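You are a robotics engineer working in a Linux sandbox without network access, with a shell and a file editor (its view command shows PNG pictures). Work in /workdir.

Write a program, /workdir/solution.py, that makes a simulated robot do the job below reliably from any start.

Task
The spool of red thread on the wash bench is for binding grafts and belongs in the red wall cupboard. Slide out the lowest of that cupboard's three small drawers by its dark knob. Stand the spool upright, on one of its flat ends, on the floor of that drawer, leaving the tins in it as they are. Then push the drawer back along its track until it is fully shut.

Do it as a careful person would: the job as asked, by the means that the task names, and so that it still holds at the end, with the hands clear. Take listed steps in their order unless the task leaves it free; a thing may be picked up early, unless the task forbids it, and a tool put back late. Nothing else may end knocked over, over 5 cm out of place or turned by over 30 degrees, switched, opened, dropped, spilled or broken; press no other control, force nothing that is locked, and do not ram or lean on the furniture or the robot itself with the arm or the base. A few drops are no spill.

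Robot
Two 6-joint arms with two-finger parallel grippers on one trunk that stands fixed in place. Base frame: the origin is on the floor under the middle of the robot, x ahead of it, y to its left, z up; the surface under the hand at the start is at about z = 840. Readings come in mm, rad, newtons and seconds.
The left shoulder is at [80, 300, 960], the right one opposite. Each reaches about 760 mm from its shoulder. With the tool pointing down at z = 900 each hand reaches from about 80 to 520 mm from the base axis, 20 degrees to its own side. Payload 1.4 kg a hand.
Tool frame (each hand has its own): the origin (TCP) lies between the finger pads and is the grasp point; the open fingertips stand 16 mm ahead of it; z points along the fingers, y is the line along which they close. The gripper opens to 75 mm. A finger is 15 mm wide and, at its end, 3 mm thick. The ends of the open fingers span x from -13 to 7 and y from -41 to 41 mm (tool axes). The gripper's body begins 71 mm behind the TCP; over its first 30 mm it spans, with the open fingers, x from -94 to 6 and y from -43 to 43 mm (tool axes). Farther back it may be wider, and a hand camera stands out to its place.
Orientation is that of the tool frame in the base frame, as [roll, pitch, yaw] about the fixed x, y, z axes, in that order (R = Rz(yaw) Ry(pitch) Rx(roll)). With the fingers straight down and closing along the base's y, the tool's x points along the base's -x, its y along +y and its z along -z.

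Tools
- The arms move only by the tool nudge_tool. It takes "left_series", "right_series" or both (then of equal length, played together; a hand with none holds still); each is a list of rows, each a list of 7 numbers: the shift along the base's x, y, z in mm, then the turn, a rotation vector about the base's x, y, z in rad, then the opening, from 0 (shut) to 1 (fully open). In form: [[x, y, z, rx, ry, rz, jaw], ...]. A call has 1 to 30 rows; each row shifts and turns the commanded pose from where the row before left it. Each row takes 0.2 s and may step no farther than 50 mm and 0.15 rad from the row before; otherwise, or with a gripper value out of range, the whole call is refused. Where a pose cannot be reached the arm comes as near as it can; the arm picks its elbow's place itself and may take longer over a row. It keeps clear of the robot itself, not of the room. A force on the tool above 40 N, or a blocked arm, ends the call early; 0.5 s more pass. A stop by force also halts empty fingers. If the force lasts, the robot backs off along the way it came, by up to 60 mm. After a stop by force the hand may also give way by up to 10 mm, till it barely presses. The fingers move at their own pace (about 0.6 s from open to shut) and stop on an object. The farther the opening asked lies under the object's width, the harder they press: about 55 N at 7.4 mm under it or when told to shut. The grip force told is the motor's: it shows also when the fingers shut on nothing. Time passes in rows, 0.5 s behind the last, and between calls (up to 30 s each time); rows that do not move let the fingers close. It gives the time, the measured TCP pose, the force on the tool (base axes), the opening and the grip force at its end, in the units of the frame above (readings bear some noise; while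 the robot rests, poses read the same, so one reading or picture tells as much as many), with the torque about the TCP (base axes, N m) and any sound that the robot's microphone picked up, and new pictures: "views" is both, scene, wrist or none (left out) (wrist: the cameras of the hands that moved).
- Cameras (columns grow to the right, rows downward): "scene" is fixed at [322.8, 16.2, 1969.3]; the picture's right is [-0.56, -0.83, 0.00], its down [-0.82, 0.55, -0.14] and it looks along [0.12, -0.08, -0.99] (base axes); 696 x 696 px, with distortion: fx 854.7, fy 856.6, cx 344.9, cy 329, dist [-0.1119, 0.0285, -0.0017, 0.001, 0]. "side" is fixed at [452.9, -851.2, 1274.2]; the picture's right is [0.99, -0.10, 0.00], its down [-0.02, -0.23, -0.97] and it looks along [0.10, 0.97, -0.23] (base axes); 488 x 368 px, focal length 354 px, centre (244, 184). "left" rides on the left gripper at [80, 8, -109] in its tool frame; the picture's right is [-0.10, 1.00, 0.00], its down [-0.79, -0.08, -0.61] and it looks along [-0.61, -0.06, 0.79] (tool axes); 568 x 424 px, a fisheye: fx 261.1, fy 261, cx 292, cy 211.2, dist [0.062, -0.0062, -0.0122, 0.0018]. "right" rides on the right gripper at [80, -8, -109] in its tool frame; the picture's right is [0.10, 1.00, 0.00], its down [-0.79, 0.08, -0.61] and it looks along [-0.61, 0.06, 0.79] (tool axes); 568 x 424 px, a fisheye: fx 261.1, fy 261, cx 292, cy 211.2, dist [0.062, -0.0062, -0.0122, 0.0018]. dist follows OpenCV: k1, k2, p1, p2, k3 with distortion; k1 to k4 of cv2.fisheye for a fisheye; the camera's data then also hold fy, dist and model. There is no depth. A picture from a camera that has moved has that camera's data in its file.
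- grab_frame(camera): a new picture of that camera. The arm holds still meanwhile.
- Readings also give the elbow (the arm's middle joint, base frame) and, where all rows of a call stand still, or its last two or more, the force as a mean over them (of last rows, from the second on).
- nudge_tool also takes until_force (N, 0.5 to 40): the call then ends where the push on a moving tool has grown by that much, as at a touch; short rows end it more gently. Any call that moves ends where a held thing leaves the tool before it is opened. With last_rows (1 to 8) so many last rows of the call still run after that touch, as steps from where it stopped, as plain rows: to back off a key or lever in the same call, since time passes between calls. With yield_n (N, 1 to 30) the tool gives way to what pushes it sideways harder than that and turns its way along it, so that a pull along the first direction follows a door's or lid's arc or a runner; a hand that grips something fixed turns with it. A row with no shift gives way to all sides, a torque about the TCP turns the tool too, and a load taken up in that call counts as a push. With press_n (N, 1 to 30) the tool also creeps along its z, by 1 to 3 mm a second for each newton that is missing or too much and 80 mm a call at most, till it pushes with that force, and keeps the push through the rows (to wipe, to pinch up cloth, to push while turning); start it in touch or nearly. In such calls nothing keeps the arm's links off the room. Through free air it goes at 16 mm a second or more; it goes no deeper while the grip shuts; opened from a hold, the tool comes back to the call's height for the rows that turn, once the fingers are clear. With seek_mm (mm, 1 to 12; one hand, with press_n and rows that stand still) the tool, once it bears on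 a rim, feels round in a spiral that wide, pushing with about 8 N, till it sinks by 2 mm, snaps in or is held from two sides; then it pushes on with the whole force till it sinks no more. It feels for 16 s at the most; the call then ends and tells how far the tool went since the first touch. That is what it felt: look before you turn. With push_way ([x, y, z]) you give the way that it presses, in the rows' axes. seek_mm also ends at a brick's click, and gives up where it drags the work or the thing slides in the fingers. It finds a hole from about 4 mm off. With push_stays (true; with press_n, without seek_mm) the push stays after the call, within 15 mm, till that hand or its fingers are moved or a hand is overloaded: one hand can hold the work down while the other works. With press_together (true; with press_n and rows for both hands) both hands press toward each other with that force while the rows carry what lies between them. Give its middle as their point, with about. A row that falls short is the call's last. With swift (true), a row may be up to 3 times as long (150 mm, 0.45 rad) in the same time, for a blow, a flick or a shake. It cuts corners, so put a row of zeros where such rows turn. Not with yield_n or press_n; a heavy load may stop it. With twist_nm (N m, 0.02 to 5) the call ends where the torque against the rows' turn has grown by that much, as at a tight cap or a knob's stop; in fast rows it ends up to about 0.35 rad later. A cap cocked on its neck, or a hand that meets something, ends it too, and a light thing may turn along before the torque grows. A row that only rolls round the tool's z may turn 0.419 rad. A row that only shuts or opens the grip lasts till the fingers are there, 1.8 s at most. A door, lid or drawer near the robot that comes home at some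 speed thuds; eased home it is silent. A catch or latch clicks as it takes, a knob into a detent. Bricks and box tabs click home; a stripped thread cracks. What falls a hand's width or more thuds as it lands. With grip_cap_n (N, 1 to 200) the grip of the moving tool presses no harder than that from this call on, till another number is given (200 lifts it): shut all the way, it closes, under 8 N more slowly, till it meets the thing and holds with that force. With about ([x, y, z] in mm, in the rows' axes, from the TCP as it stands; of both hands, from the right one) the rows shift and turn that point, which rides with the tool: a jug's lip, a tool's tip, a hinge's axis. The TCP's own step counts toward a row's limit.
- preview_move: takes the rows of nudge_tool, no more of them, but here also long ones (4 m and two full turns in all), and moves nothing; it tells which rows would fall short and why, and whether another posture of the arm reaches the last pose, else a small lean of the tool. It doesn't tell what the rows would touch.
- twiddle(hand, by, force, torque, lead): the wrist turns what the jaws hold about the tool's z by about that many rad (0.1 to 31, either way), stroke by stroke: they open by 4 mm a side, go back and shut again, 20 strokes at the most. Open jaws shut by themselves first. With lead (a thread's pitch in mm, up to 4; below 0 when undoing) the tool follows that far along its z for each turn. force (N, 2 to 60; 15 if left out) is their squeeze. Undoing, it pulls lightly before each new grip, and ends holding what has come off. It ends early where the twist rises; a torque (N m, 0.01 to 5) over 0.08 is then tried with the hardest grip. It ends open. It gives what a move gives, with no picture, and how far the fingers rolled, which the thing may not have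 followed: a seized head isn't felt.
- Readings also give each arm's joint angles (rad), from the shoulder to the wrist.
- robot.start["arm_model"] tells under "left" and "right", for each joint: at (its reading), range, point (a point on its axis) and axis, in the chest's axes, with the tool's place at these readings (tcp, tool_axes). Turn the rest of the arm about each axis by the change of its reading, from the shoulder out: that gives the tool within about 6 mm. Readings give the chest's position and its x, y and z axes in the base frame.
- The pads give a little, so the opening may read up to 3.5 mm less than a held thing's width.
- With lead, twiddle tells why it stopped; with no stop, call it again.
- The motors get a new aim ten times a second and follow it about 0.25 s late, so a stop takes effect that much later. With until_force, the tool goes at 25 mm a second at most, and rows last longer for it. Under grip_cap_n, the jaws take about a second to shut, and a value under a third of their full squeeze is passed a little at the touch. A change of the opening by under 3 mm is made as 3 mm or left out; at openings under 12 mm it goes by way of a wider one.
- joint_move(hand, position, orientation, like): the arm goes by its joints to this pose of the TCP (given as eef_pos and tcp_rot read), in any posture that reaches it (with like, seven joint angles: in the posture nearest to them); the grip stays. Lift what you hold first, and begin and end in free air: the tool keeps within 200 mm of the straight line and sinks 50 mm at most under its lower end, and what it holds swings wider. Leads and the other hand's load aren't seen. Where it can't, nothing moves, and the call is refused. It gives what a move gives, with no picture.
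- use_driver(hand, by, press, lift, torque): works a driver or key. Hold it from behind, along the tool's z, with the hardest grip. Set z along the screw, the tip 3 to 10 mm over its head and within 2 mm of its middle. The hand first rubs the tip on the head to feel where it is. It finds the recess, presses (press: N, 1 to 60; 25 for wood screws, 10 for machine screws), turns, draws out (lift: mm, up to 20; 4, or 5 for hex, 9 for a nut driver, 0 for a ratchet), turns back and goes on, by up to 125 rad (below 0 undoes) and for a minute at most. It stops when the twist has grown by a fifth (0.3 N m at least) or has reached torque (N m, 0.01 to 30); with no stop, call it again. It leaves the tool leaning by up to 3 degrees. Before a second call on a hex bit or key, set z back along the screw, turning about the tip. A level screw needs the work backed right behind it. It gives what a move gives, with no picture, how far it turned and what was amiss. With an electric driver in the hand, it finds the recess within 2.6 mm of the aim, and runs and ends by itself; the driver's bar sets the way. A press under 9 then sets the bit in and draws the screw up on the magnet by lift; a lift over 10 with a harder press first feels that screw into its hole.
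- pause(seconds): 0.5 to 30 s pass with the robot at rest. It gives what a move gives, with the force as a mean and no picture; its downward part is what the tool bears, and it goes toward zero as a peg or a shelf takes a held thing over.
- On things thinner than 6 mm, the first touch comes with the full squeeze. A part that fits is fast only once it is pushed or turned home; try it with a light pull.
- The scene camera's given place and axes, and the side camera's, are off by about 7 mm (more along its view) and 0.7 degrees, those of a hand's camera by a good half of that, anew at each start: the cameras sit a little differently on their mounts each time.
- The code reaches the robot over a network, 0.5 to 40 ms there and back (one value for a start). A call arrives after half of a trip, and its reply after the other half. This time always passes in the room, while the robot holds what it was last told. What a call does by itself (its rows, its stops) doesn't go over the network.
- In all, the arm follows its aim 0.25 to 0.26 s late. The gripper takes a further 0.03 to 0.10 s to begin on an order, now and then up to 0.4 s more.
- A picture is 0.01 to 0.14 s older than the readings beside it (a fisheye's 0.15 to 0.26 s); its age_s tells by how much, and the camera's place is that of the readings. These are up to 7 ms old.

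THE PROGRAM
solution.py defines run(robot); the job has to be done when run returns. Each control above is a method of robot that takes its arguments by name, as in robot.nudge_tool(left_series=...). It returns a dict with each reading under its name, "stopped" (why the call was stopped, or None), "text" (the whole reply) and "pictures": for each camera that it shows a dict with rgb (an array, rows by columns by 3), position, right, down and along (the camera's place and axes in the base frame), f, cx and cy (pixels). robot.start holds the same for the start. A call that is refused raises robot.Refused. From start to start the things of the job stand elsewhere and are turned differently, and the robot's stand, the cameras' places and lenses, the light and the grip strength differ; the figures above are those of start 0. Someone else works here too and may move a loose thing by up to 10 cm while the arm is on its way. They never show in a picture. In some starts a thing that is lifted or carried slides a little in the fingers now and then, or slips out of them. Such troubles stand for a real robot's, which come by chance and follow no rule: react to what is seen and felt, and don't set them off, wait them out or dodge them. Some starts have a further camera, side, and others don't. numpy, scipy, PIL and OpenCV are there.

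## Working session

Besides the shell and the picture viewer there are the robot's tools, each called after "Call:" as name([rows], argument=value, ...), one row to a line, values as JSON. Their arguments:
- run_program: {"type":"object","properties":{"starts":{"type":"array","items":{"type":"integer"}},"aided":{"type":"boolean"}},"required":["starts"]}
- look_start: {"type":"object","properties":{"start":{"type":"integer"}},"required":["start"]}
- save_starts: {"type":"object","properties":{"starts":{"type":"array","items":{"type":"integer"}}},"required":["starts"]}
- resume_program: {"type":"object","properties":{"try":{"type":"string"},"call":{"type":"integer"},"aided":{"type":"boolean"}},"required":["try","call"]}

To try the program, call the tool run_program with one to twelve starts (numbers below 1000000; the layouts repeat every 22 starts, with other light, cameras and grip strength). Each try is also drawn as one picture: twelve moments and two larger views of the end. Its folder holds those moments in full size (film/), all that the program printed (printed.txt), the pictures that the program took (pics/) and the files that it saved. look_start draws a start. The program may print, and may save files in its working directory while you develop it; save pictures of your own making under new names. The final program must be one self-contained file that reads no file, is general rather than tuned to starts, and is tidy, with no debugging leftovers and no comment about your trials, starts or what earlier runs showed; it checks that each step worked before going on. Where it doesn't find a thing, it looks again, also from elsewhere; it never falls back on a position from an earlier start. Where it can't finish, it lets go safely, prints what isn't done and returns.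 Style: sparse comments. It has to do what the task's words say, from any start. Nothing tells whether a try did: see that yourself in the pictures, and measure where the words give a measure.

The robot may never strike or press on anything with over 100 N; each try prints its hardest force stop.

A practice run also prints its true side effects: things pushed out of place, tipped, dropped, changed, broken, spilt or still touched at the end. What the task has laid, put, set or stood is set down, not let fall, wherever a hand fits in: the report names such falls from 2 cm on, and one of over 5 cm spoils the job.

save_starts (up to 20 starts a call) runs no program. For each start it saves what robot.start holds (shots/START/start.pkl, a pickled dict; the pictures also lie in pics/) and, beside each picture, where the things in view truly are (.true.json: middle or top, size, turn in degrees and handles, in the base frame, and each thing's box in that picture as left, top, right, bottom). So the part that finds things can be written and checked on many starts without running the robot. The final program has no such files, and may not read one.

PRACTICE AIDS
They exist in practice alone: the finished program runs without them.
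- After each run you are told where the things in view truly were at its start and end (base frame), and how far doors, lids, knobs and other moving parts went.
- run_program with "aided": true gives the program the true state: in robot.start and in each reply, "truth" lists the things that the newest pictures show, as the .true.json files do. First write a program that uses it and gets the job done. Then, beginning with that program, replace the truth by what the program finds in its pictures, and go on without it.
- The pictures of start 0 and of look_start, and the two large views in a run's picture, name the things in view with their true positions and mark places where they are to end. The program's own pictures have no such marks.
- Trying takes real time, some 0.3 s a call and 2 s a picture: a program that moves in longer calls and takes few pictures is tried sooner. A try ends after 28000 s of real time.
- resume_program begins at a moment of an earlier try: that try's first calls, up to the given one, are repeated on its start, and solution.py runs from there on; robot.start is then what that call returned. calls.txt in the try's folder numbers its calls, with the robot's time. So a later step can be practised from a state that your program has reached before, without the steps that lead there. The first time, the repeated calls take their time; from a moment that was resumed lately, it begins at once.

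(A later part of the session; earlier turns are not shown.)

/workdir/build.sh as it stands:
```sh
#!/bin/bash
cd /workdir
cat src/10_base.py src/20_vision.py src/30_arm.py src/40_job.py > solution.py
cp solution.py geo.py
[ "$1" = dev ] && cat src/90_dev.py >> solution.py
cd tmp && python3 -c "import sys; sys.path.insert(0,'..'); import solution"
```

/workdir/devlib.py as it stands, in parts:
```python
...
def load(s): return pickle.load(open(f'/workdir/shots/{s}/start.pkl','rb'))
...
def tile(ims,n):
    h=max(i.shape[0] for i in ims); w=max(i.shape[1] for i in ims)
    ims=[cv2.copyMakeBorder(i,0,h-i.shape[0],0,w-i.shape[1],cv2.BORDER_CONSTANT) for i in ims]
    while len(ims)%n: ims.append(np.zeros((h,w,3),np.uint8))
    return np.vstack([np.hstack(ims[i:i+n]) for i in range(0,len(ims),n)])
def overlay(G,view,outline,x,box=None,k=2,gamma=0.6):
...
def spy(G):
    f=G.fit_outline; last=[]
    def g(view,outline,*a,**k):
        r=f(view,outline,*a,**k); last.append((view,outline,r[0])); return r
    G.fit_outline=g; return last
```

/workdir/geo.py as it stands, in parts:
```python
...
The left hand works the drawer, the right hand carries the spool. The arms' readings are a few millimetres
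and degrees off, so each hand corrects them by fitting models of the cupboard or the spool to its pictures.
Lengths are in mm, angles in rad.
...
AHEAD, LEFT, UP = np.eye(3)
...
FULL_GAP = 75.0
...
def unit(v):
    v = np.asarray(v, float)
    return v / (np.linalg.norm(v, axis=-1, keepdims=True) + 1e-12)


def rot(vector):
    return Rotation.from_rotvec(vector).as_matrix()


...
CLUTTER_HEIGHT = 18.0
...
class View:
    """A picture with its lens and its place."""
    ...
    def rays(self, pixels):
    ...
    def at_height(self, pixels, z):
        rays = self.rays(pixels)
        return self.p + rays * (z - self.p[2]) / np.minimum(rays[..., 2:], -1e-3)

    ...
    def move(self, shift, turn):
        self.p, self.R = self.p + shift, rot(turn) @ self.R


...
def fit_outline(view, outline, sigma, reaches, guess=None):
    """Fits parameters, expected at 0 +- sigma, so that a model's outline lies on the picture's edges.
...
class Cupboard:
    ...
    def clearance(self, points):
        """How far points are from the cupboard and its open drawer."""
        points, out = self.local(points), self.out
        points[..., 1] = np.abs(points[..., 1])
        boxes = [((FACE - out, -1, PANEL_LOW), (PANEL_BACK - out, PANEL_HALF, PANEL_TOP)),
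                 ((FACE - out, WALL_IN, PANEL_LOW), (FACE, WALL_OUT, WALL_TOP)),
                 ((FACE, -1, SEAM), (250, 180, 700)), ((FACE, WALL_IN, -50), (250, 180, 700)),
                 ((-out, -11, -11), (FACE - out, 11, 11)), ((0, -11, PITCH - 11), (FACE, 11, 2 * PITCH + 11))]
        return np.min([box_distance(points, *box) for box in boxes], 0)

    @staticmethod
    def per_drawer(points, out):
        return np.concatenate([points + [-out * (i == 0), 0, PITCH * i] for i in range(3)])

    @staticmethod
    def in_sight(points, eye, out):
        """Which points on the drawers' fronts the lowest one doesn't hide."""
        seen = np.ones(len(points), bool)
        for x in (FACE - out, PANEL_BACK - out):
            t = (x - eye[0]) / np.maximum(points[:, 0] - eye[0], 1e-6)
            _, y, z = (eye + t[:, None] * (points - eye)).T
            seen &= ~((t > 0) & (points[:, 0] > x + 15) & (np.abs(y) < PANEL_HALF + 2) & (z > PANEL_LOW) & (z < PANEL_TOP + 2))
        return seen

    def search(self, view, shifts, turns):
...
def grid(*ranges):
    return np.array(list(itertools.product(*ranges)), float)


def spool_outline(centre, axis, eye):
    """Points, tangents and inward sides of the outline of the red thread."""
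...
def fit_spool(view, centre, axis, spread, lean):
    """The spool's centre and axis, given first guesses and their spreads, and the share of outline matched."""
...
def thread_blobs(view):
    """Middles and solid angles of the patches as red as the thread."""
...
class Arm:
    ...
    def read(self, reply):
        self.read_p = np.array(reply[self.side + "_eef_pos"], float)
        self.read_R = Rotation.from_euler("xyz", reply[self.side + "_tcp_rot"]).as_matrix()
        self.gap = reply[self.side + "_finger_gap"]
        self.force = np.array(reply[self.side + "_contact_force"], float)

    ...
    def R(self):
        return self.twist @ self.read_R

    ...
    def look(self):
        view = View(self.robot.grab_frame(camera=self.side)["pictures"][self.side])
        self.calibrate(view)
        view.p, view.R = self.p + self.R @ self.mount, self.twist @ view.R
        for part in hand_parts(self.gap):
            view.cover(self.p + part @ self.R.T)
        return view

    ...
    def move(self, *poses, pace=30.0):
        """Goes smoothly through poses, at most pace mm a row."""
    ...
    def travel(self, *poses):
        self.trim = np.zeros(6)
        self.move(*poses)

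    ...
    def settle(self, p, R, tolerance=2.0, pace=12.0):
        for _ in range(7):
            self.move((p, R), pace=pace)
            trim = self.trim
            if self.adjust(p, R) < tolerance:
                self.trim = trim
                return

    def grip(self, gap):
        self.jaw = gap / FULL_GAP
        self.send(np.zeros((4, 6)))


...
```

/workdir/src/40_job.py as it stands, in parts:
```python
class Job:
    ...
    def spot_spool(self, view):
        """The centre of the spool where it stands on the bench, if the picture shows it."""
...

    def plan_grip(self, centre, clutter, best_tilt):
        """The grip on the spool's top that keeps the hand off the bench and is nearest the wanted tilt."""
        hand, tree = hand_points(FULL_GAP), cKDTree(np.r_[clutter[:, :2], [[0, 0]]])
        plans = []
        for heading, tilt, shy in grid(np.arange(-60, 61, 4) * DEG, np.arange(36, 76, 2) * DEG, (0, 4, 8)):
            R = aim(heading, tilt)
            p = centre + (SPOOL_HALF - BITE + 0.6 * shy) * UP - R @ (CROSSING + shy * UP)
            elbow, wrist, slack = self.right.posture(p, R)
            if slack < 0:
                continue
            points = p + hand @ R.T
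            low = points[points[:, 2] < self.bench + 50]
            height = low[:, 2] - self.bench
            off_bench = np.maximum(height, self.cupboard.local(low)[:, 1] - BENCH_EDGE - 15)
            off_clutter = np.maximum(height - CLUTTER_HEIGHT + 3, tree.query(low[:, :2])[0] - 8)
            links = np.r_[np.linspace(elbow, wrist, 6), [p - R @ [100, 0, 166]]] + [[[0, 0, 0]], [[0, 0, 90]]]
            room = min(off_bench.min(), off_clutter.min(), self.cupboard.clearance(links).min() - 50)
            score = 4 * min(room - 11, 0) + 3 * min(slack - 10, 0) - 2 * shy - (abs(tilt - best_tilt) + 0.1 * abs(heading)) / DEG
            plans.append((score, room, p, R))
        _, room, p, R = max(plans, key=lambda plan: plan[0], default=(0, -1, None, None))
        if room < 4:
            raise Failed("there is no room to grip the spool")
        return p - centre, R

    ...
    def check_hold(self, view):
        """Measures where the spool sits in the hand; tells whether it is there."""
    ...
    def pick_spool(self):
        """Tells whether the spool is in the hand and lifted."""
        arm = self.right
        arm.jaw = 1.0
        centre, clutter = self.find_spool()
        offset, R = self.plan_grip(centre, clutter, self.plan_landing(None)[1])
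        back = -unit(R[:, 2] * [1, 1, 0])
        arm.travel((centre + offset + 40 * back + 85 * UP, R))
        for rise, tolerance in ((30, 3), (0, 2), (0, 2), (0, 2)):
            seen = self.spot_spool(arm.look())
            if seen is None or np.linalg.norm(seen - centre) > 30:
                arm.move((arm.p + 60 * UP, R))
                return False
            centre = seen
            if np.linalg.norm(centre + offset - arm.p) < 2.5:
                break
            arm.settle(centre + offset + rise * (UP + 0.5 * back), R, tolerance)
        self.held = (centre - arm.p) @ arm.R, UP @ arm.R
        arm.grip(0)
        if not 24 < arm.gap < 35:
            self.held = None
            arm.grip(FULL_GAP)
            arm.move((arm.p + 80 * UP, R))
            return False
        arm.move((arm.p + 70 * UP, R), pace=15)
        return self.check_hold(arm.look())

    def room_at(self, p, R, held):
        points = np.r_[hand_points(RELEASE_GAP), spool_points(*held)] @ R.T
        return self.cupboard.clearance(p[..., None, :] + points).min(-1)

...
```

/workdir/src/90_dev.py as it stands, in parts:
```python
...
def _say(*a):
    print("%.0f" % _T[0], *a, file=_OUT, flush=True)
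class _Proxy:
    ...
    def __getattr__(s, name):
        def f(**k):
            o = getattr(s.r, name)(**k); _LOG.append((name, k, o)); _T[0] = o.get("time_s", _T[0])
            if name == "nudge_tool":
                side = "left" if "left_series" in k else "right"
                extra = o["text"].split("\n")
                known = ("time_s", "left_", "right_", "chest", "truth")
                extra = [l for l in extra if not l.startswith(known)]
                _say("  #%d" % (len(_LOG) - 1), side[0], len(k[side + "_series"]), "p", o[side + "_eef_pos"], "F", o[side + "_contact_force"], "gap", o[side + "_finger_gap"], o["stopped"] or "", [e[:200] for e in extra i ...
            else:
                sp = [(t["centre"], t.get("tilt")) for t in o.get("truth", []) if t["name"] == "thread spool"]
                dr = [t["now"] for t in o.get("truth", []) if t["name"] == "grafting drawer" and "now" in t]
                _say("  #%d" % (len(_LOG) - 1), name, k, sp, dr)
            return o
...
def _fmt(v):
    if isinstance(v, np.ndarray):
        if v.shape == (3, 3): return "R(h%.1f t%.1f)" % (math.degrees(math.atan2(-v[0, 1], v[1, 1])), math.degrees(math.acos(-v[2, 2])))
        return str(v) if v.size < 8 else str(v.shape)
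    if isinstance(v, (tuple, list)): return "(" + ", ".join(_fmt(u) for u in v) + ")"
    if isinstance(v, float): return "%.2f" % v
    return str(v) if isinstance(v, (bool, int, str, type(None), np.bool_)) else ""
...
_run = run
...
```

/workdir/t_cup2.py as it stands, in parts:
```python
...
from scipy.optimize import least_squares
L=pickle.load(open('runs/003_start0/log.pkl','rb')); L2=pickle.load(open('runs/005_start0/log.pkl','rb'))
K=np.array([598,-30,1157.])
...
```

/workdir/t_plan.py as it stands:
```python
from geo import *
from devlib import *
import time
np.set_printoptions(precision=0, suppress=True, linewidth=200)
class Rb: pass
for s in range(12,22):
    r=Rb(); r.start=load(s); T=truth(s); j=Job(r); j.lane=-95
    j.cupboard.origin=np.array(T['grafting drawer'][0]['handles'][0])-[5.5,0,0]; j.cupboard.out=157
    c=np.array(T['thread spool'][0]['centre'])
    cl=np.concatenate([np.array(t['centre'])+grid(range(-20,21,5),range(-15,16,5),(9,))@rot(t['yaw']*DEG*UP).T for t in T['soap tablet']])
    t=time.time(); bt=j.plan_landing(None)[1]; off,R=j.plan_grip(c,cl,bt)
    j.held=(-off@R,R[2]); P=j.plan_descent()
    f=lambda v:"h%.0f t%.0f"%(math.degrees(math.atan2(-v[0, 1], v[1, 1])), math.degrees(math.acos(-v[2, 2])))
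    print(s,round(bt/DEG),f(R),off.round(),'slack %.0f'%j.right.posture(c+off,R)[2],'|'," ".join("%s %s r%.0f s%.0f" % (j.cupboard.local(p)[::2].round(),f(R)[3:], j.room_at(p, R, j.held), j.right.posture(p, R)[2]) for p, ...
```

View /workdir/tmp/a.png

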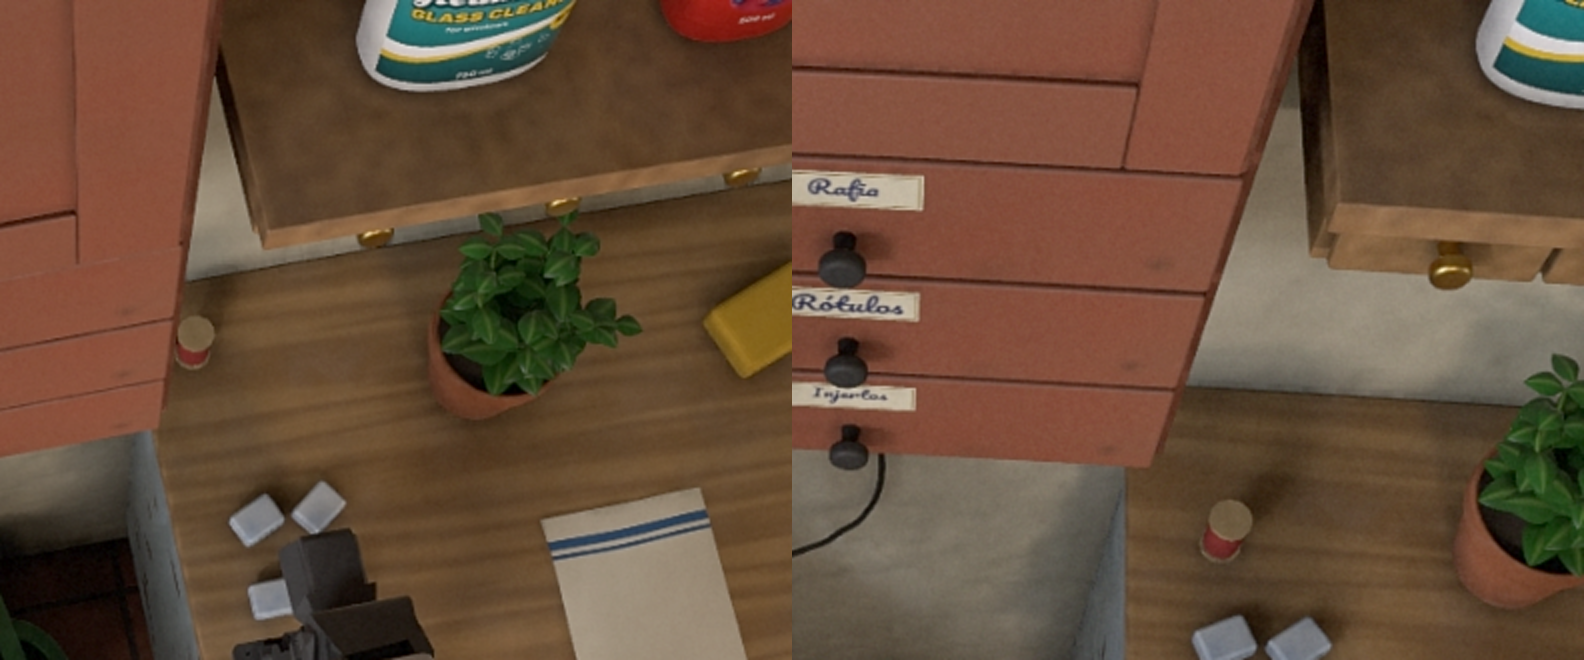

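```bash
cd /workdir && python3 - <<'EOF'
s=open('src/40_job.py').read()
old=s[s.index("            links = np.r_[np.linspace(elbow"):s.index("            score = 4 *")]
new='''            motor = p + grid((-140, -84), (-25, 25), (-195, -137)) @ R.T
            swept = np.array([np.zeros(3), *self.way_up(R)])[:, None]
            room = min(off_bench.min(), off_clutter.min(), self.cupboard.clearance(motor + swept).min(),
                       self.cupboard.clearance(np.linspace(elbow + 50 * UP, wrist, 6) + swept).min() - 38)
'''
s=s.replace(old,new)
s=s.replace('''    def plan_grip(self''','''    @staticmethod
    def way_up(R):
        """Two offsets by which the hand leaves a place on the bench, away from the drawer above it."""
        back = -unit(R[:, 2] * [1, 1, 0])
        return 30 * UP + 12 * back, 70 * UP + 50 * back - 30 * LEFT

    def plan_grip(self''')
s=s.replace("np.maximum(height - CLUTTER_HEIGHT + 3,","np.maximum(height - CLUTTER_HEIGHT,")
old=s[s.index("        back = -unit(R[:, 2] * [1, 1, 0])\n        arm.travel("):s.index("    def room_at")]
new='''        near, far = self.way_up(R)
        arm.travel((centre + offset + far, R))
        for way, tolerance in ((near, 3), (0.3 * near, 2), (0, 2), (0, 2), (0, 2)):
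            seen = self.spot_spool(arm.look())
            if seen is None or np.linalg.norm(seen - centre) > 30:
                arm.move((centre + offset + far, R))
                return False
            centre = seen
            if np.linalg.norm(centre + offset - arm.p) < 2.5:
                break
            arm.settle(centre + offset + way, R, tolerance)
        self.held = (centre - arm.p) @ arm.R, UP @ arm.R
        arm.grip(0)
        if not 24 < arm.gap < 35:
            self.held = None
            arm.grip(FULL_GAP)
        arm.move((centre + offset + near, R), (centre + offset + far, R), pace=15)
        return self.held is not None and self.check_hold(arm.look())

'''
s=s.replace(old,new)
open('src/40_job.py','w').write(s)
EOF
./build.sh dev; sed -i 's/range(12,22)/range(22)/' t_plan.py; python3 t_plan.py | cut -c1-120
```

```text
0 59 h-24 t58 [ 0. -0. 17.] slack 107 | [-76. 111.]  t71 r41 s7 [-62.  81.]  t67 r39 s9 [-48.  51.]  t63 r23 s9 [-36.  2
1 65 h-8 t58 [ 0. -0. 17.] slack 108 | [-58. 113.]  t78 r45 s11 [-52.  83.]  t72 r40 s7 [-40.  53.]  t68 r22 s7 [-32.  2
2 65 h20 t58 [ 0.  0. 17.] slack 111 | [-58. 113.]  t78 r45 s11 [-52.  83.]  t72 r40 s7 [-40.  53.]  t68 r22 s7 [-32.  2
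3 65 h48 t58 [ 0.  0. 17.] slack 86 | [-58. 113.]  t78 r45 s11 [-52.  83.]  t72 r40 s7 [-40.  53.]  t68 r22 s7 [-32.  23
4 65 h12 t58 [ 0.  0. 17.] slack 85 | [-58. 113.]  t78 r45 s12 [-52.  83.]  t72 r40 s7 [-40.  53.]  t68 r22 s7 [-32.  23
5 65 h-32 t58 [ 0. -0. 17.] slack 87 | [-58. 113.]  t78 r45 s12 [-52.  83.]  t72 r40 s7 [-40.  53.]  t68 r22 s7 [-32.  2
6 65 h-48 t64 [-0.  0. 17.] slack 49 | [-67. 111.]  t76 r49 s8 [-53.  81.]  t72 r39 s9 [-41.  51.]  t68 r20 s9 [-33.  21
7 65 h-0 t58 [ 0.  0. 17.] slack 86 | [-58. 113.]  t78 r45 s11 [-52.  83.]  t72 r40 s7 [-40.  53.]  t68 r22 s7 [-32.  23
8 65 h-12 t56 [ 1. -0. 17.] slack 20 | [-68. 113.]  t76 r53 s7 [-54.  83.]  t72 r40 s8 [-40.  53.]  t68 r22 s7 [-32.  23
9 65 h-8 t58 [ 0. -0. 17.] slack 128 | [-58. 113.]  t78 r45 s11 [-52.  83.]  t72 r40 s7 [-40.  53.]  t68 r22 s7 [-32.  2
10 69 h-0 t58 [ 0.  0. 17.] slack 130 | [-59. 113.]  t80 r44 s10 [-47.  83.]  t76 r36 s10 [-33.  53.]  t72 r19 s7 [-31. 
11 69 h-36 t68 [-1.  1. 17.] slack 71 | [-65. 111.]  t78 r50 s7 [-43.  81.]  t76 r32 s9 [-31.  51.]  t72 r18 s8 [-31.  2
12 65 h-40 t66 [-1.  1. 17.] slack 61 | [-67. 111.]  t76 r48 s9 [-53.  81.]  t72 r39 s9 [-41.  51.]  t68 r20 s9 [-31.  2
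13 59 h-16 t62 [-7.  2. 26.] slack 1 | [-74. 120.]  t74 r51 s11 [-68.  90.]  t68 r40 s8 [-54.  60.]  t64 r27 s9 [-42.  3
14 65 h-12 t58 [ 0. -0. 17.] slack 122 | [-58. 113.]  t78 r45 s12 [-52.  83.]  t72 r40 s7 [-40.  53.]  t68 r22 s7 [-32. 
15 65 h24 t58 [ 0.  0. 17.] slack 86 | [-58. 113.]  t78 r45 s11 [-52.  83.]  t72 r40 s7 [-40.  53.]  t68 r22 s7 [-32.  2
16 65 h-40 t64 [-0.  0. 17.] slack 58 | [-67. 111.]  t76 r49 s8 [-53.  81.]  t72 r39 s9 [-41.  51.]  t68 r20 s9 [-33.  2
17 72 h-20 t60 [-3.  1. 21.] slack 10 | [-57. 117.]  t85 r35 s11 [-43.  87.]  t81 r26 s9 [-31.  57.]  t77 r16 s7 [-29.  
18 69 h-12 t58 [ 0. -0. 17.] slack 106 | [-61. 113.]  t79 r47 s7 [-49.  83.]  t75 r38 s7 [-29.  53.]  t73 r18 s9 [-31.  
19 72 h-24 t64 [-7.  3. 25.] slack 10 | [-61. 120.]  t85 r39 s11 [-47.  90.]  t81 r30 s9 [-35.  60.]  t77 r18 s8 [-29.  
20 65 h-0 t58 [ 0.  0. 17.] slack 55 | [-58. 113.]  t78 r45 s12 [-52.  83.]  t72 r40 s7 [-40.  53.]  t68 r22 s7 [-32.  2
21 59 h-28 t58 [ 0. -0. 17.] slack 101 | [-76. 111.]  t71 r41 s7 [-62.  81.]  t67 r39 s9 [-48.  51.]  t63 r23 s9 [-36.  
```

Call:
run_program(starts=[0,1], aided=true)

```text
start 0: the program crashed; ended at 17 s after 8 calls; force stops 0; side effects: none; picture: runs/007_start0/film.png
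truly, at the start (base frame, mm): grafting drawer middle [692.0, -30.0, 1158.0], slid to 0.0 (shut 0.0, open 158.0); thread spool middle [549.0, -297.0, 862.0], turned 16.0 degrees; soap tablet middle [393.0, -300.0, 849.0], turned -66.0 degrees; soap tablet middle [393.0, -355.0, 849.0], turned -54.0 degrees; soap tablet middle [323.0, -300.0, 849.0], turned -90.0 degrees; soap tablet middle [323.0, -355.0, 849.0], turned -78.0 degrees; well pump switch middle [476.0, 325.0, 752.0], turned to -30.0 degrees (shut -30.0, open 30.0); priming cock middle [515.0, 432.0, 830.0], turned to -0.0 degrees (shut 0.0, open 90.0); peg drawer middle [523.0, -456.0, 702.0], slid to 0.0 (shut 0.0, open 360.0); dish cloth middle [440.0, -616.0, 841.0], its own corners [[308.0, -544.0, 841.0], [309.0, -548.0, 843.0], [569.0, -548.0, 843.0], [570.0, -547.0, 841.0]], 53% lying open; pot of basil middle [710.0, -521.0, 965.0], turned -90.0 degrees; suction valve middle [335.0, 600.0, 580.0], turned to 90.0 degrees (shut 0.0, open 90.0)
truly, at the end (base frame, mm): grafting drawer middle [692.0, -30.0, 1158.0], slid to 0.0 (shut 0.0, open 158.0); thread spool middle [549.0, -297.0, 862.0], turned 16.0 degrees; plant tag drawer middle [692.0, -30.0, 1247.0], slid to 0.0 (shut 0.0, open 158.0); soap tablet middle [393.0, -355.0, 849.0], turned -54.0 degrees; soap tablet middle [393.0, -300.0, 849.0], turned -66.0 degrees; soap tablet middle [323.0, -355.0, 849.0], turned -78.0 degrees; soap tablet middle [323.0, -300.0, 849.0], turned -90.0 degrees; raffia drawer middle [692.0, -30.0, 1335.0], slid to 0.0 (shut 0.0, open 158.0); dish cloth middle [440.0, -616.0, 841.0], its own corners [[308.0, -544.0, 841.0], [309.0, -548.0, 843.0], [569.0, -548.0, 843.0], [570.0, -547.0, 841.0]],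 53% lying open; well pump plug middle [838.0, -20.0, 950.0], turned -90.0 degrees; fertiliser box middle [694.0, -58.0, 1482.0], turned -89.0 degrees; peg drawer middle [523.0, -456.0, 702.0], slid to 0.0 (shut 0.0, open 360.0); button drawer middle [736.0, -333.0, 1276.0], slid to 0.0 (shut 0.0, open 115.0); pot of basil middle [710.0, -521.0, 965.0], turned -90.0 degrees; elastic drawer middle [736.0, -448.0, 1276.0], slid to 0.0 (shut 0.0, open 115.0)
truly, parts that move: grafting drawer slides from 0 (shut) to 158 (open) mm: 0 at the start, 0 to 0 on the way, 0 at the end; well pump switch turns from -30 (shut) to 30 (open) degrees: -30 at the start, -30 to -30 on the way, -30 at the end; priming cock turns from 0 (shut) to 90 (open) degrees: -0 at the start, -0 to -0 on the way, -0 at the end; peg drawer slides from 0 (shut) to 360 (open) mm: 0 at the start, 0 to 0 on the way, 0 at the end; suction valve turns from 0 (shut) to 90 (open) degrees: 90 at the start, 90 to 90 on the way, 90 at the end; plant tag drawer slides from 0 (shut) to 158 (open) mm: 0 at the start, 0 to 0 on the way, 0 at the end; button drawer slides from 0 (shut) to 115 (open) mm: 0 at the start, 0 to 0 on the way, 0 at the end; elastic drawer slides from 0 (shut) to 115 (open) mm: 0 at the start, 0 to 0 on the way, 0 at the end
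Traceback (most recent call last):
  File "solution.py", line 886, in run
    _run(_Proxy(robot))
    ~~~~^^^^^^^^^^^^^^^
  File "solution.py", line 826, in run
    Job(robot).run()
    ~~~~~~~~~~~~~~^^
  File "solution.py", line 813, in run
    self.open_drawer()
    ~~~~~~~~~~~~~~~~^^
  File "solution.py", line 607, in open_drawer
    self.slide_drawer(TRAVEL, 6 if attempt else 0.01)
    ~~~~~~~~~~~~~~~~~^^^^^^^^^^^^^^^^^^^^^^^^^^^^^^^^
  File "solution.py", line 585, in slide_drawer
    self.take_knob(play)
    ~~~~~~~~~~~~~~^^^^^^
  File "solution.py", line 572, in take_knob
    self.face_knob(play)
    ~~~~~~~~~~~~~~^^^^^^
  File "solution.py", line 564, in face_knob
    if self.register(self.left, self.left.look(), 7, 2 * DEG, play):
       ~~~~~~~~~~~~~^^^^^^^^^^^^^^^^^^^^^^^^^^^^^^^^^^^^^^^^^^^^^^^
  File "solution.py", line 866, in g
    r = f(*a, **k); _say(name, "->", _fmt(r), after(a, r) if after else ""); return r
  File "solution.py", line 538, in register
    x, found = self.cupboard.best_fit(view, shifts, turns, [spread] * 3 + [lean] * 3 + [play])
               ~~~~~~~~~~~~~~~~~~~~~~^^^^^^^^^^^^^^^^^^^^^^^^^^^^^^^^^^^^^^^^^^^^^^^^^^^^^^^^^
  File "solution.py", line 866, in g
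    r = f(*a, **k); _say(name, "->", _fmt(r), after(a, r) if after else ""); return r
  File "solution.py", line 316, in best_fit
    fits = [self.fit(view, guess, sigma) for guess in self.search(view, shifts, turns)[:12:3]]
            ~~~~~~~~^^^^^^^^^^^^^^^^^^^^
  File "solution.py", line 294, in fit
    for i in range(self.out > 10, 2)])
             ~~~~~^^^^^^^^^^^^^^^^^^
TypeError: 'numpy.bool' object cannot be interpreted as an integer

start 1: the program crashed; ended at 15 s after 7 calls; force stops 0; side effects: none; picture: runs/007_start1/film.png
truly, at the start (base frame, mm): grafting drawer middle [692.0, 20.0, 1158.0], slid to 0.0 (shut 0.0, open 158.0); thread spool middle [658.0, -311.0, 862.0], turned -152.0 degrees; soap tablet middle [390.0, -317.0, 849.0], turned -90.0 degrees; soap tablet middle [460.0, -317.0, 849.0], turned -66.0 degrees; soap tablet middle [390.0, -372.0, 849.0], turned -78.0 degrees; soap tablet middle [460.0, -372.0, 849.0], turned -54.0 degrees; well pump switch middle [476.0, 375.0, 752.0], turned to -30.0 degrees (shut -30.0, open 30.0); priming cock middle [515.0, 482.0, 830.0], turned to -0.0 degrees (shut 0.0, open 90.0); peg drawer middle [523.0, -406.0, 702.0], slid to 0.0 (shut 0.0, open 360.0); dish cloth middle [440.0, -566.0, 841.0], its own corners [[308.0, -494.0, 841.0], [309.0, -498.0, 843.0], [569.0, -498.0, 843.0], [570.0, -497.0, 841.0]], 53% lying open; pot of basil middle [710.0, -471.0, 965.0], turned -90.0 degrees
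truly, at the end (base frame, mm): grafting drawer middle [692.0, 20.0, 1158.0], slid to 0.0 (shut 0.0, open 158.0); thread spool middle [658.0, -311.0, 862.0], turned -152.0 degrees; soap tablet middle [390.0, -317.0, 849.0], turned -90.0 degrees; soap tablet middle [390.0, -372.0, 849.0], turned -78.0 degrees; soap tablet middle [460.0, -317.0, 849.0], turned -66.0 degrees; plant tag drawer middle [692.0, 20.0, 1247.0], slid to 0.0 (shut 0.0, open 158.0); soap tablet middle [460.0, -372.0, 849.0], turned -54.0 degrees; raffia drawer middle [692.0, 20.0, 1335.0], slid to 0.0 (shut 0.0, open 158.0); dish cloth middle [440.0, -566.0, 841.0], its own corners [[308.0, -494.0, 841.0], [309.0, -498.0, 843.0], [569.0, -498.0, 843.0], [570.0, -497.0, 841.0]], 53% lying open; peg drawer middle [523.0, -406.0, 702.0], slid to 0.0 (shut 0.0, open 360.0); pot of basil middle [710.0, -471.0, 965.0], turned -90.0 degrees; well pump plug middle [838.0, 30.0, 950.0], turned -90.0 degrees; fertiliser box middle [694.0, -8.0, 1482.0], turned -89.0 degrees; button drawer middle [736.0, -283.0, 1276.0], slid to 0.0 (shut 0.0, open 115.0); elastic drawer middle [736.0, -398.0, 1276.0], slid to 0.0 (shut 0.0, open 115.0)
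truly, parts that move: grafting drawer slides from 0 (shut) to 158 (open) mm: 0 at the start, 0 to 0 on the way, 0 at the end; well pump switch turns from -30 (shut) to 30 (open) degrees: -30 at the start, -30 to -30 on the way, -30 at the end; priming cock turns from 0 (shut) to 90 (open) degrees: -0 at the start, -0 to -0 on the way, -0 at the end; peg drawer slides from 0 (shut) to 360 (open) mm: 0 at the start, 0 to 0 on the way, 0 at the end; plant tag drawer slides from 0 (shut) to 158 (open) mm: 0 at the start, 0 to 0 on the way, 0 at the end; raffia drawer slides from 0 (shut) to 158 (open) mm: 0 at the start, 0 to 0 on the way, 0 at the end; button drawer slides from 0 (shut) to 115 (open) mm: 0 at the start, 0 to 0 on the way, 0 at the end; elastic drawer slides from 0 (shut) to 115 (open) mm: 0 at the start, 0 to 0 on the way, 0 at the end
Traceback (most recent call last):
  File "solution.py", line 886, in run
    _run(_Proxy(robot))
    ~~~~^^^^^^^^^^^^^^^
  File "solution.py", line 826, in run
    Job(robot).run()
    ~~~~~~~~~~~~~~^^
  File "solution.py", line 813, in run
    self.open_drawer()
    ~~~~~~~~~~~~~~~~^^
  File "solution.py", line 607, in open_drawer
    self.slide_drawer(TRAVEL, 6 if attempt else 0.01)
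    ~~~~~~~~~~~~~~~~~^^^^^^^^^^^^^^^^^^^^^^^^^^^^^^^^
  File "solution.py", line 585, in slide_drawer
    self.take_knob(play)
    ~~~~~~~~~~~~~~^^^^^^
  File "solution.py", line 572, in take_knob
    self.face_knob(play)
    ~~~~~~~~~~~~~~^^^^^^
  File "solution.py", line 564, in face_knob
    if self.register(self.left, self.left.look(), 7, 2 * DEG, play):
       ~~~~~~~~~~~~~^^^^^^^^^^^^^^^^^^^^^^^^^^^^^^^^^^^^^^^^^^^^^^^
  File "solution.py", line 866, in g
    r = f(*a, **k); _say(name, "->", _fmt(r), after(a, r) if after else ""); return r
  File "solution.py", line 538, in register
    x, found = self.cupboard.best_fit(view, shifts, turns, [spread] * 3 + [lean] * 3 + [play])
               ~~~~~~~~~~~~~~~~~~~~~~^^^^^^^^^^^^^^^^^^^^^^^^^^^^^^^^^^^^^^^^^^^^^^^^^^^^^^^^^
  File "solution.py", line 866, in g
    r = f(*a, **k); _say(name, "->", _fmt(r), after(a, r) if after else ""); return r
  File "solution.py", line 316, in best_fit
    fits = [self.fit(view, guess, sigma) for guess in self.search(view, shifts, turns)[:12:3]]
            ~~~~~~~~^^^^^^^^^^^^^^^^^^^^
  File "solution.py", line 294, in fit
    for i in range(self.out > 10, 2)])
             ~~~~~^^^^^^^^^^^^^^^^^^
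TypeError: 'numpy.bool' object cannot be interpreted as an integer
```

```bash
cd /workdir && sed -i 's/for i in range(self.out > 10, 2)\]/for i in range(int(self.out > 10), 2)]/' src/20_vision.py && python3 - <<'EOF'
s=open('/workdir/src/90_dev.py').read()
s=s.replace("""        _run(_Proxy(robot))
""","""        _run(_Proxy(robot))
    except Exception:
        import traceback; _say(traceback.format_exc()); print("CRASH", traceback.format_exc()[-300:])
""")
open('/workdir/src/90_dev.py','w').write(s)
EOF
./build.sh dev; cat runs/007_start0/dev.txt | cut -c1-250
```

```text
6   #1 l 26 p [391.0, 201.8, 1089.4] F [2.0, 1.2, 1.6] gap 75.0  ["left joints allow a turn about the tool's z of: [1.92, -2.094]"]
10   #2 r 16 p [410.8, -329.4, 1029.0] F [3.3, 0.0, 1.7] gap 75.0  ["right joints allow a turn about the tool's z of: [2.269, -1.92]"]
10   #3 grab_frame {'camera': 'scene'} [([549.0, -297.0, 862.0], 0)] [0.0]
10 best_fit -> ([ 34.3  32.7 -15.9   0.   -0.    0.    0. ], [[68.  72. ]
 [39.  42. ]
 [35.4 40. ]]) turn [ 0.2 -0.1  0.3]
13   #4 l 14 p [416.7, -30.1, 1156.1] F [-1.2, 3.6, -1.5] gap 75.0  ["left joints allow a turn about the tool's z of: [1.92, -1.92]"]
13   #5 grab_frame {'camera': 'left'} [([549.0, -297.0, 862.0], 0)] [0.0]
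13 best_fit -> ([-6.5 -5.  -9.1  0.  -0.   0.   0. ], [[71. 72.]
 [40. 42.]
 [32. 32.]]) turn [ 0.8 -0.3  1.6]
13 register -> True left bias [-6.7 -3.  -8.6] twist [ 0.8 -0.3  1.6] mount [-1.2  2.1  0.6] out 0.0 origin [ 585.7  -32.7 1157. ]
16   #6 l 9 p [533.2, -29.2, 1169.6] F [-4.0, 3.1, -1.2] gap 55.9  ["left joints allow a turn about the tool's z of: [1.92, -1.92]"]
17   #7 l 2 p [536.5, -29.8, 1165.2] F [-2.7, 3.1, -1.4] gap 55.9  ["left joints allow a turn about the tool's z of: [2.094, -1.92]"]
17 settle -> None miss [-0.9 -0.1 -0.4] [ 0.4 -0.1  0. ] trim [ 3.4 -0.4 -3.2]
17   #8 grab_frame {'camera': 'left'} [([549.0, -297.0, 862.0], 0)] [0.0]
```

Call:
run_program(starts=[0], aided=true)

```text
start 0: the program ran to its end; ended at 56 s after 33 calls; force stops 0; side effects: orchard cupboard grafting is still touched; picture: runs/008_start0/film.png
truly, at the start (base frame, mm): grafting drawer middle [692.0, -30.0, 1158.0], slid to 0.0 (shut 0.0, open 158.0); thread spool middle [549.0, -297.0, 862.0], turned 16.0 degrees; soap tablet middle [393.0, -300.0, 849.0], turned -66.0 degrees; soap tablet middle [393.0, -355.0, 849.0], turned -54.0 degrees; soap tablet middle [323.0, -300.0, 849.0], turned -90.0 degrees; soap tablet middle [323.0, -355.0, 849.0], turned -78.0 degrees; well pump switch middle [476.0, 325.0, 752.0], turned to -30.0 degrees (shut -30.0, open 30.0); priming cock middle [515.0, 432.0, 830.0], turned to -0.0 degrees (shut 0.0, open 90.0); peg drawer middle [523.0, -456.0, 702.0], slid to 0.0 (shut 0.0, open 360.0); dish cloth middle [440.0, -616.0, 841.0], its own corners [[308.0, -544.0, 841.0], [309.0, -548.0, 843.0], [569.0, -548.0, 843.0], [570.0, -547.0, 841.0]], 53% lying open; pot of basil middle [710.0,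 -521.0, 965.0], turned -90.0 degrees; suction valve middle [335.0, 600.0, 580.0], turned to 90.0 degrees (shut 0.0, open 90.0)
truly, at the end (base frame, mm): grafting drawer middle [554.0, -30.0, 1158.0], slid to 138.2 (shut 0.0, open 158.0); thread spool middle [549.0, -297.0, 862.0], turned 16.0 degrees; grafting drawer top [592.0, -30.0, 1139.0], turned -90.0 degrees; soap tablet middle [393.0, -300.0, 849.0], turned -66.0 degrees; soap tablet middle [393.0, -355.0, 849.0], turned -54.0 degrees; grafting wax tin middle [543.0, 88.0, 1150.0], turned -96.0 degrees; soap tablet middle [323.0, -300.0, 849.0], turned -90.0 degrees; soap tablet middle [323.0, -355.0, 849.0], turned -78.0 degrees; pot of basil middle [710.0, -521.0, 965.0], turned -90.0 degrees; grafting wax tin middle [545.0, -29.0, 1150.0], turned -96.0 degrees; peg drawer middle [523.0, -456.0, 702.0], slid to 0.0 (shut 0.0, open 360.0); dish cloth middle [440.0, -616.0, 841.0], its own corners [[308.0, -544.0, 841.0], [309.0, -548.0, 843.0], [569.0, -548.0, 843.0], [570.0, -547.0, 841.0]], 53% lying open; well pump switch middle [476.0, 325.0, 752.0], turned to -30.0 degrees (shut -30.0, open 30.0); button drawer middle [736.0, -333.0, 1276.0], slid to 0.0 (shut 0.0, open 115.0); elastic drawer middle [736.0, -448.0, 1276.0], slid to 0.0 (shut 0.0, open 115.0); well pump plug middle [838.0, -20.0, 950.0], turned -90.0 degrees
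truly, parts that move: grafting drawer slides from 0 (shut) to 158 (open) mm: 0 at the start, 0 to 158.4 on the way, 138.2 at the end; well pump switch turns from -30 (shut) to 30 (open) degrees: -30 at the start, -30 to -30 on the way, -30 at the end; priming cock turns from 0 (shut) to 90 (open) degrees: -0 at the start, -0 to -0 on the way, -0 at the end; peg drawer slides from 0 (shut) to 360 (open) mm: 0 at the start, 0 to 0 on the way, 0 at the end; suction valve turns from 0 (shut) to 90 (open) degrees: 90 at the start, 90 to 90 on the way, 90 at the end; plant tag drawer slides from 0 (shut) to 158 (open) mm: 0 at the start, 0 to 0 on the way, 0 at the end; button drawer slides from 0 (shut) to 115 (open) mm: 0 at the start, 0 to 0 on the way, 0 at the end; elastic drawer slides from 0 (shut) to 115 (open) mm: 0 at the start, 0 to 0 on the way, 0 at the end
Not done: stopped in row 5 (right hand): the arm was blocked (forearm on something outside); the commanded pose is now the measured one
```

```bash
cd /workdir && python3 - <<'EOF'
s=open('/workdir/src/90_dev.py').read()
s=s.replace('"chest", "truth")','"chest", "truth", "left joints", "right joints")')
s=s.replace('''return str(v) if v.size < 8 else str(v.shape)''','''return str(v).replace("\\n", "") if v.size < 8 else str(v.shape)''')
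open('/workdir/src/90_dev.py','w').write(s)
EOF
tail -n +12 runs/008_start0/dev.txt | sed 's/\["[a-z]* joints allow.*//' | cut -c1-200
```

```text
13 register -> True left bias [-7.5 -3.1 -7.9] twist [ 0.8 -0.2  1.6] mount [-1.   2.2  0.7] out 0.0 origin [ 585.7  -32.7 1157. ]
16   #6 l 9 p [534.5, -29.5, 1167.3] F [-4.0, 3.2, -1.3] gap 55.9  
16 settle -> None miss [-3.7  0.1  2.4] [-0.2 -0.5  0. ] trim [0. 0. 0.]
16   #7 grab_frame {'camera': 'left'} [([549.0, -297.0, 862.0], 0)] [0.0]
16 best_fit -> ([-0.6 -4.2  0.1 -0.   0.  -0.   0. ], [[41. 42.]
 [33. 35.]
 [22. 22.]]) turn [-0.4  0.5 -0.1]
16 register -> True left bias [ 0.1 -3.8 -0.8] twist [0.4 0.4 1.6] mount [-1.   2.1  0.6] out 0.0 origin [ 593.2  -29.6 1164.9]
18   #8 l 6 p [567.9, -24.3, 1170.0] F [-5.0, 3.9, -2.3] gap 55.9  
19   #9 l 2 p [569.3, -25.8, 1164.9] F [-5.4, 3.6, -1.6] gap 55.9  
19 settle -> None miss [-1.8 -0.  -0.8] [-0.1 -0.   0.2] trim [ 2.6 -1.2 -3.4]
19   #10 grab_frame {'camera': 'left'} [([549.0, -297.0, 862.0], 0)] [0.0]
19 best_fit -> ([ 0.6 -0.2  0.2 -0.   0.  -0.   0. ], [[32. 33.]
 [25. 28.]
 [19. 19.]]) turn [-0.1  0.  -0.1]
19 register -> True left bias [ 0.8 -4.1 -0.6] twist [0.4 0.4 1.4] mount [-1.   2.   0.7] out 0.0 origin [ 593.2  -29.6 1164.9]
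20   #11 l 6 p [594.5, -25.9, 1165.9] F [-5.7, 4.5, -2.6] gap 55.9  
20 settle -> None miss [-0.9 -0.4  0.4] [-0.4 -0.3 -0. ] trim [ 2.6 -1.2 -3.4]
22   #12 l 4 p [594.9, -25.0, 1166.5] F [-5.6, 4.6, 0.3] gap 21.0  
28   #13 l 26 p [456.9, -28.8, 1166.3] F [5.6, -6.0, 2.7] gap 21.0  
30   #14 l 6 p [448.6, -29.0, 1166.1] F [5.5, -5.3, 2.3] gap 21.0  
31   #15 l 4 p [445.4, -29.2, 1166.2] F [5.7, -4.4, 2.1] gap 21.0  
32   #16 l 4 p [441.9, -29.1, 1166.0] F [6.1, -4.6, 2.6] gap 21.0  
34   #17 l 4 p [437.6, -29.2, 1166.0] F [5.0, -5.2, 2.8] gap 21.0  
35   #18 l 4 p [434.8, -29.2, 1166.1] F [7.0, -5.2, 2.6] gap 21.0  
36   #19 l 4 p [434.4, -29.3, 1166.2] F [9.0, -7.3, 3.1] gap 21.0  
38   #20 l 4 p [433.9, -29.3, 1166.3] F [13.5, -8.6, 3.4] gap 21.0  
39   #21 l 4 p [433.5, -29.5, 1166.4] F [16.2, -9.5, 3.6] gap 21.0  
40   #22 l 2 p [435.2, -29.3, 1165.8] F [-0.8, 1.1, -2.0] gap 21.0  
41   #23 l 4 p [435.3, -29.3, 1165.8] F [-1.3, 2.7, -1.2] gap 55.9  
43   #24 l 5 p [383.7, -27.2, 1161.9] F [3.1, -3.4, 2.1] gap 55.9  
44   #25 l 2 p [379.5, -26.8, 1164.7] F [2.1, -3.8, 1.8] gap 55.9  
44 settle -> None miss [ 0.1 -1.3 -0.8] [ 0.   0.  -0.3] trim [-3.4  1.3  2.9]
44   #26 grab_frame {'camera': 'left'} [([549.0, -297.0, 862.0], 0)] [158.4]
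44 best_fit -> ([ 0.3  4.5 -0.7  0.  -0.   0.   1.2], [[48. 48.]
 [27. 28.]
 [ 0.  0.]]) turn [ 0.5 -0.6  0.2]
44 register -> True left bias [ 0.3  0.  -0.3] twist [ 0.8 -0.2  1.6] mount [-1.1  2.   0.8] out 159.2 origin [ 593.2  -29.6 1164.9]
47   #27 l 13 p [391.4, 198.9, 1090.8] F [0.9, -1.3, -0.1] gap 55.9  
48   #28 r 2 p [410.2, -329.2, 1028.0] F [1.8, 0.1, 0.6] gap 75.0  
48   #29 grab_frame {'camera': 'right'} [([549.0, -297.0, 862.0], 0)] [158.4]
48 fit_spool -> ([ 540.3 -301.9  869.4], [-0. -0.  1.], 1.00) lean [-2.  -0.9]
48 spot_spool -> [ 534.6 -304.3  862. ] right bias [ 0.   0.  -2.5] twist [-0.9  2.   0. ] mount [-4.5 -1.8 -0.4]
48 plan_grip -> ([ 0.3 -0.2 17.1], R(h-36.0 t58.0)) 
52   #30 r 12 p [494.2, -306.5, 953.9] F [-2.9, -1.0, 0.3] gap 75.0  
52   #31 grab_frame {'camera': 'right'} [([549.0, -297.0, 862.0], 0)] [158.4]
52 fit_spool -> ([ 543.1 -293.7  862.7], [-0.  0.  1.], 1.00) lean [-2.8  0.6]
52 spot_spool -> [ 538.7 -292.8  862. ] right bias [-0.   0.  -1.1] twist [-0.3  4.8  0. ] mount [-4.5 -2.1 -0.4]
54   #32 r 9 p [548.5, -303.0, 950.5] F [-3.3, -8.7, 5.6] gap 75.0  
56   #33 r 5 p [550.9, -305.6, 954.7] F [0.3, -1.6, 0.2] gap 75.0 stopped in row 5 (right hand): the arm was blocked (forearm on something outside); the commanded pose is now the measured one 
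```

View /workdir/runs/008_start0/film.png

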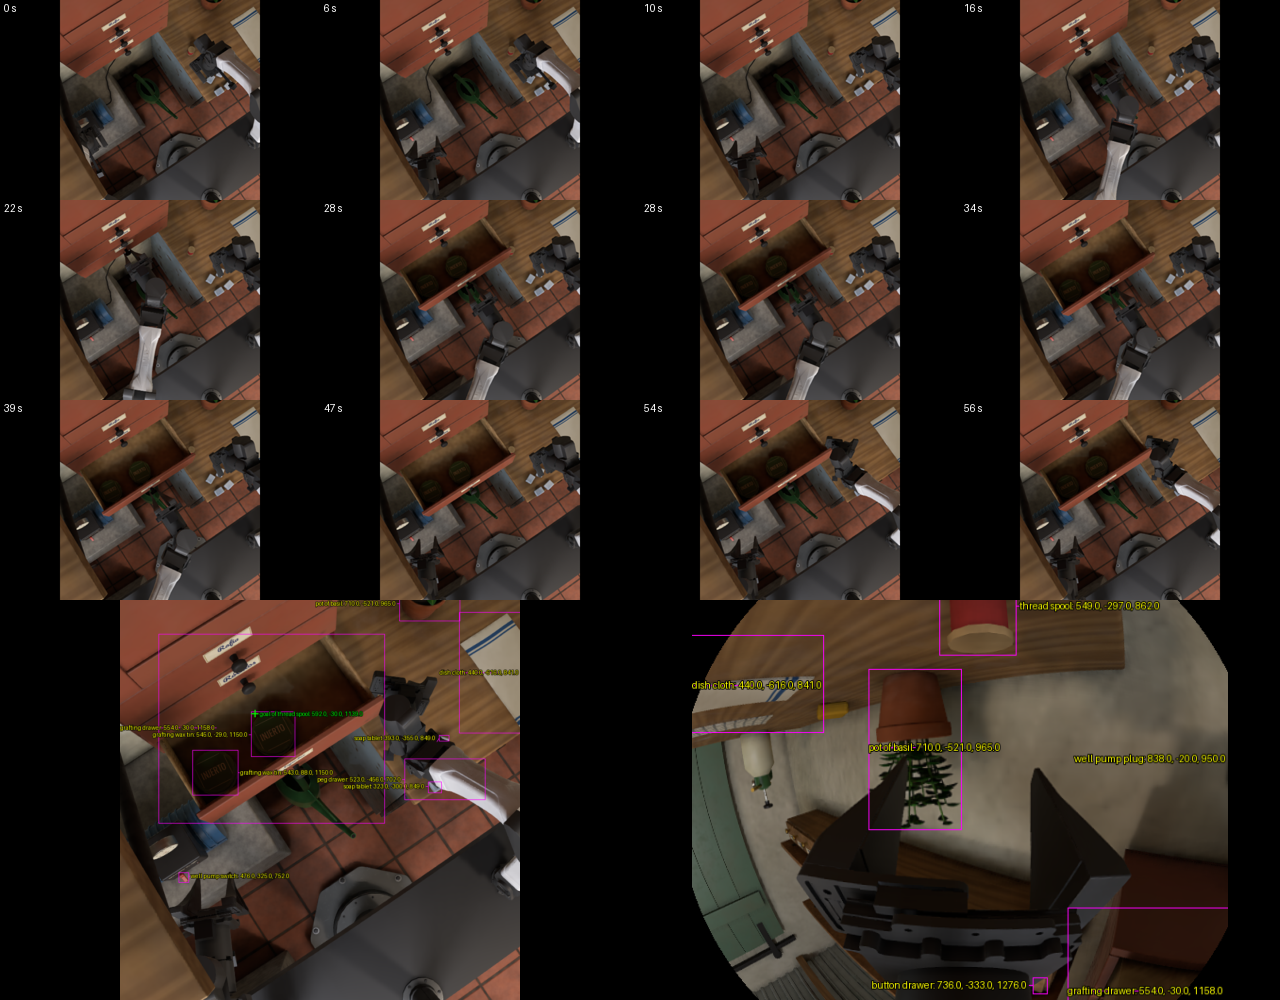

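```bash
cd /workdir && cat > t_sp.py <<'EOF'
import geo,pickle
from geo import *
from devlib import *
np.set_printoptions(precision=2, suppress=True, linewidth=200)
last=spy(geo)
L=pickle.load(open('runs/003_start0/log.pkl','rb'))
M,_=pickle.load(open('runs/008_start0/log.pkl','rb'))
pics=[(L[7][2]['pictures']['right'],0),(L[8][2]['pictures']['right'],0),(M[29][2]['pictures']['right'],0),(M[31][2]['pictures']['right'],0)]+[(load(s)['pictures']['right'],s) for s in (5,27)]
ims=[]
for pic,s in pics:
    v=View(pic); 
    m,a=thread_blobs(v)[0]; c=v.at_height(m,862)+10*v.rays(m)*[1,1,0]
    geo.THREAD_HALF,geo.THREAD_RADIUS=18,13.3
    c,ax,q=fit_spool(v,c,UP,(40,40,20),.1)
    thread = np.clip(v.rgb @ np.float32([1, -1.75, 0.3]) + 40, 0, None)
    pale=v.rgb[...,1:].mean(2)
    def outline(x):
        geo.THREAD_HALF,geo.THREAD_RADIUS=18+x[6],13.3+x[7]
        C,A=c+x[:3],rot(x[3:6])@ax
        P,T,S=spool_outline(C,A,v.p)
        t=v.p-C; f=unit(t-(t@A)*A); sd=np.cross(A,f)
        mk=[]
        for a in np.linspace(-1.7,1.7,21):
            o=-math.cos(a)*f+math.sin(a)*sd; mk.append((C+22*A+15.7*o,np.cross(A,o),-o))
        for a in np.linspace(-1.2,1.2,15):
            o=math.cos(a)*f+math.sin(a)*sd; mk.append((C-22*A+15.7*o,np.cross(A,o),A))
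        P2,T2,S2=np.array(mk).swapaxes(0,1)
        return [(thread,(P-v.p)@v.R,T@v.R,S@v.R,1.),(pale,(P2-v.p)@v.R,T2@v.R,S2@v.R,1.)]
    x,h=geo.fit_outline(v,outline,[30,30,30,.1,.1,.1,2,2],(4,3,2,2,1.5))
    print(c,np.degrees(ax[:2]),'->',c+x[:3],np.degrees((rot(x[3:6])@ax)[:2]),'H,R',18+x[6].round(2),13.3+x[7].round(2),h.ravel())
    ims.append(overlay(geo,*last[-1],box='auto',k=5))
cv2.imwrite('tmp/a.png',tile(ims,3))
EOF
python3 t_sp.py
```

```text
[ 542.72 -292.85  861.3 ] [-2.18 -1.73] -> [ 548.71 -292.49  857.24] [ 0.12 -1.7 ] H,R 17.89 13.71 [36.   36.   30.16 36.  ]
[ 543.95 -293.4   858.6 ] [-3.86 -1.83] -> [ 549.62 -293.02  855.89] [-0.14 -1.5 ] H,R 17.9 13.760000000000002 [36.   36.   30.78 36.  ]
[ 535.6  -300.59  868.13] [-2.68 -1.04] -> [ 548.44 -298.74  856.94] [ 0.97 -0.84] H,R 17.51 13.940000000000001 [35.   36.   31.38 36.  ]
[ 545.94 -289.26  863.47] [-5.13 -0.17] -> [ 553.7  -291.83  858.82] [-1.23 -1.59] H,R 17.82 13.88 [36.   36.   33.51 36.  ]
[ 524.5  -268.27  879.1 ] [-5.23 -1.74] -> [ 532.05 -266.84  874.06] [-2.01 -1.22] H,R 17.66 13.780000000000001 [36.   36.   29.74 36.  ]
[ 525.5  -266.66  872.92] [-5.01 -1.77] -> [ 525.12 -266.73  873.37] [-5.97 -2.03] H,R 18.2 13.31 [36.   36.   11.97 36.  ]
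```

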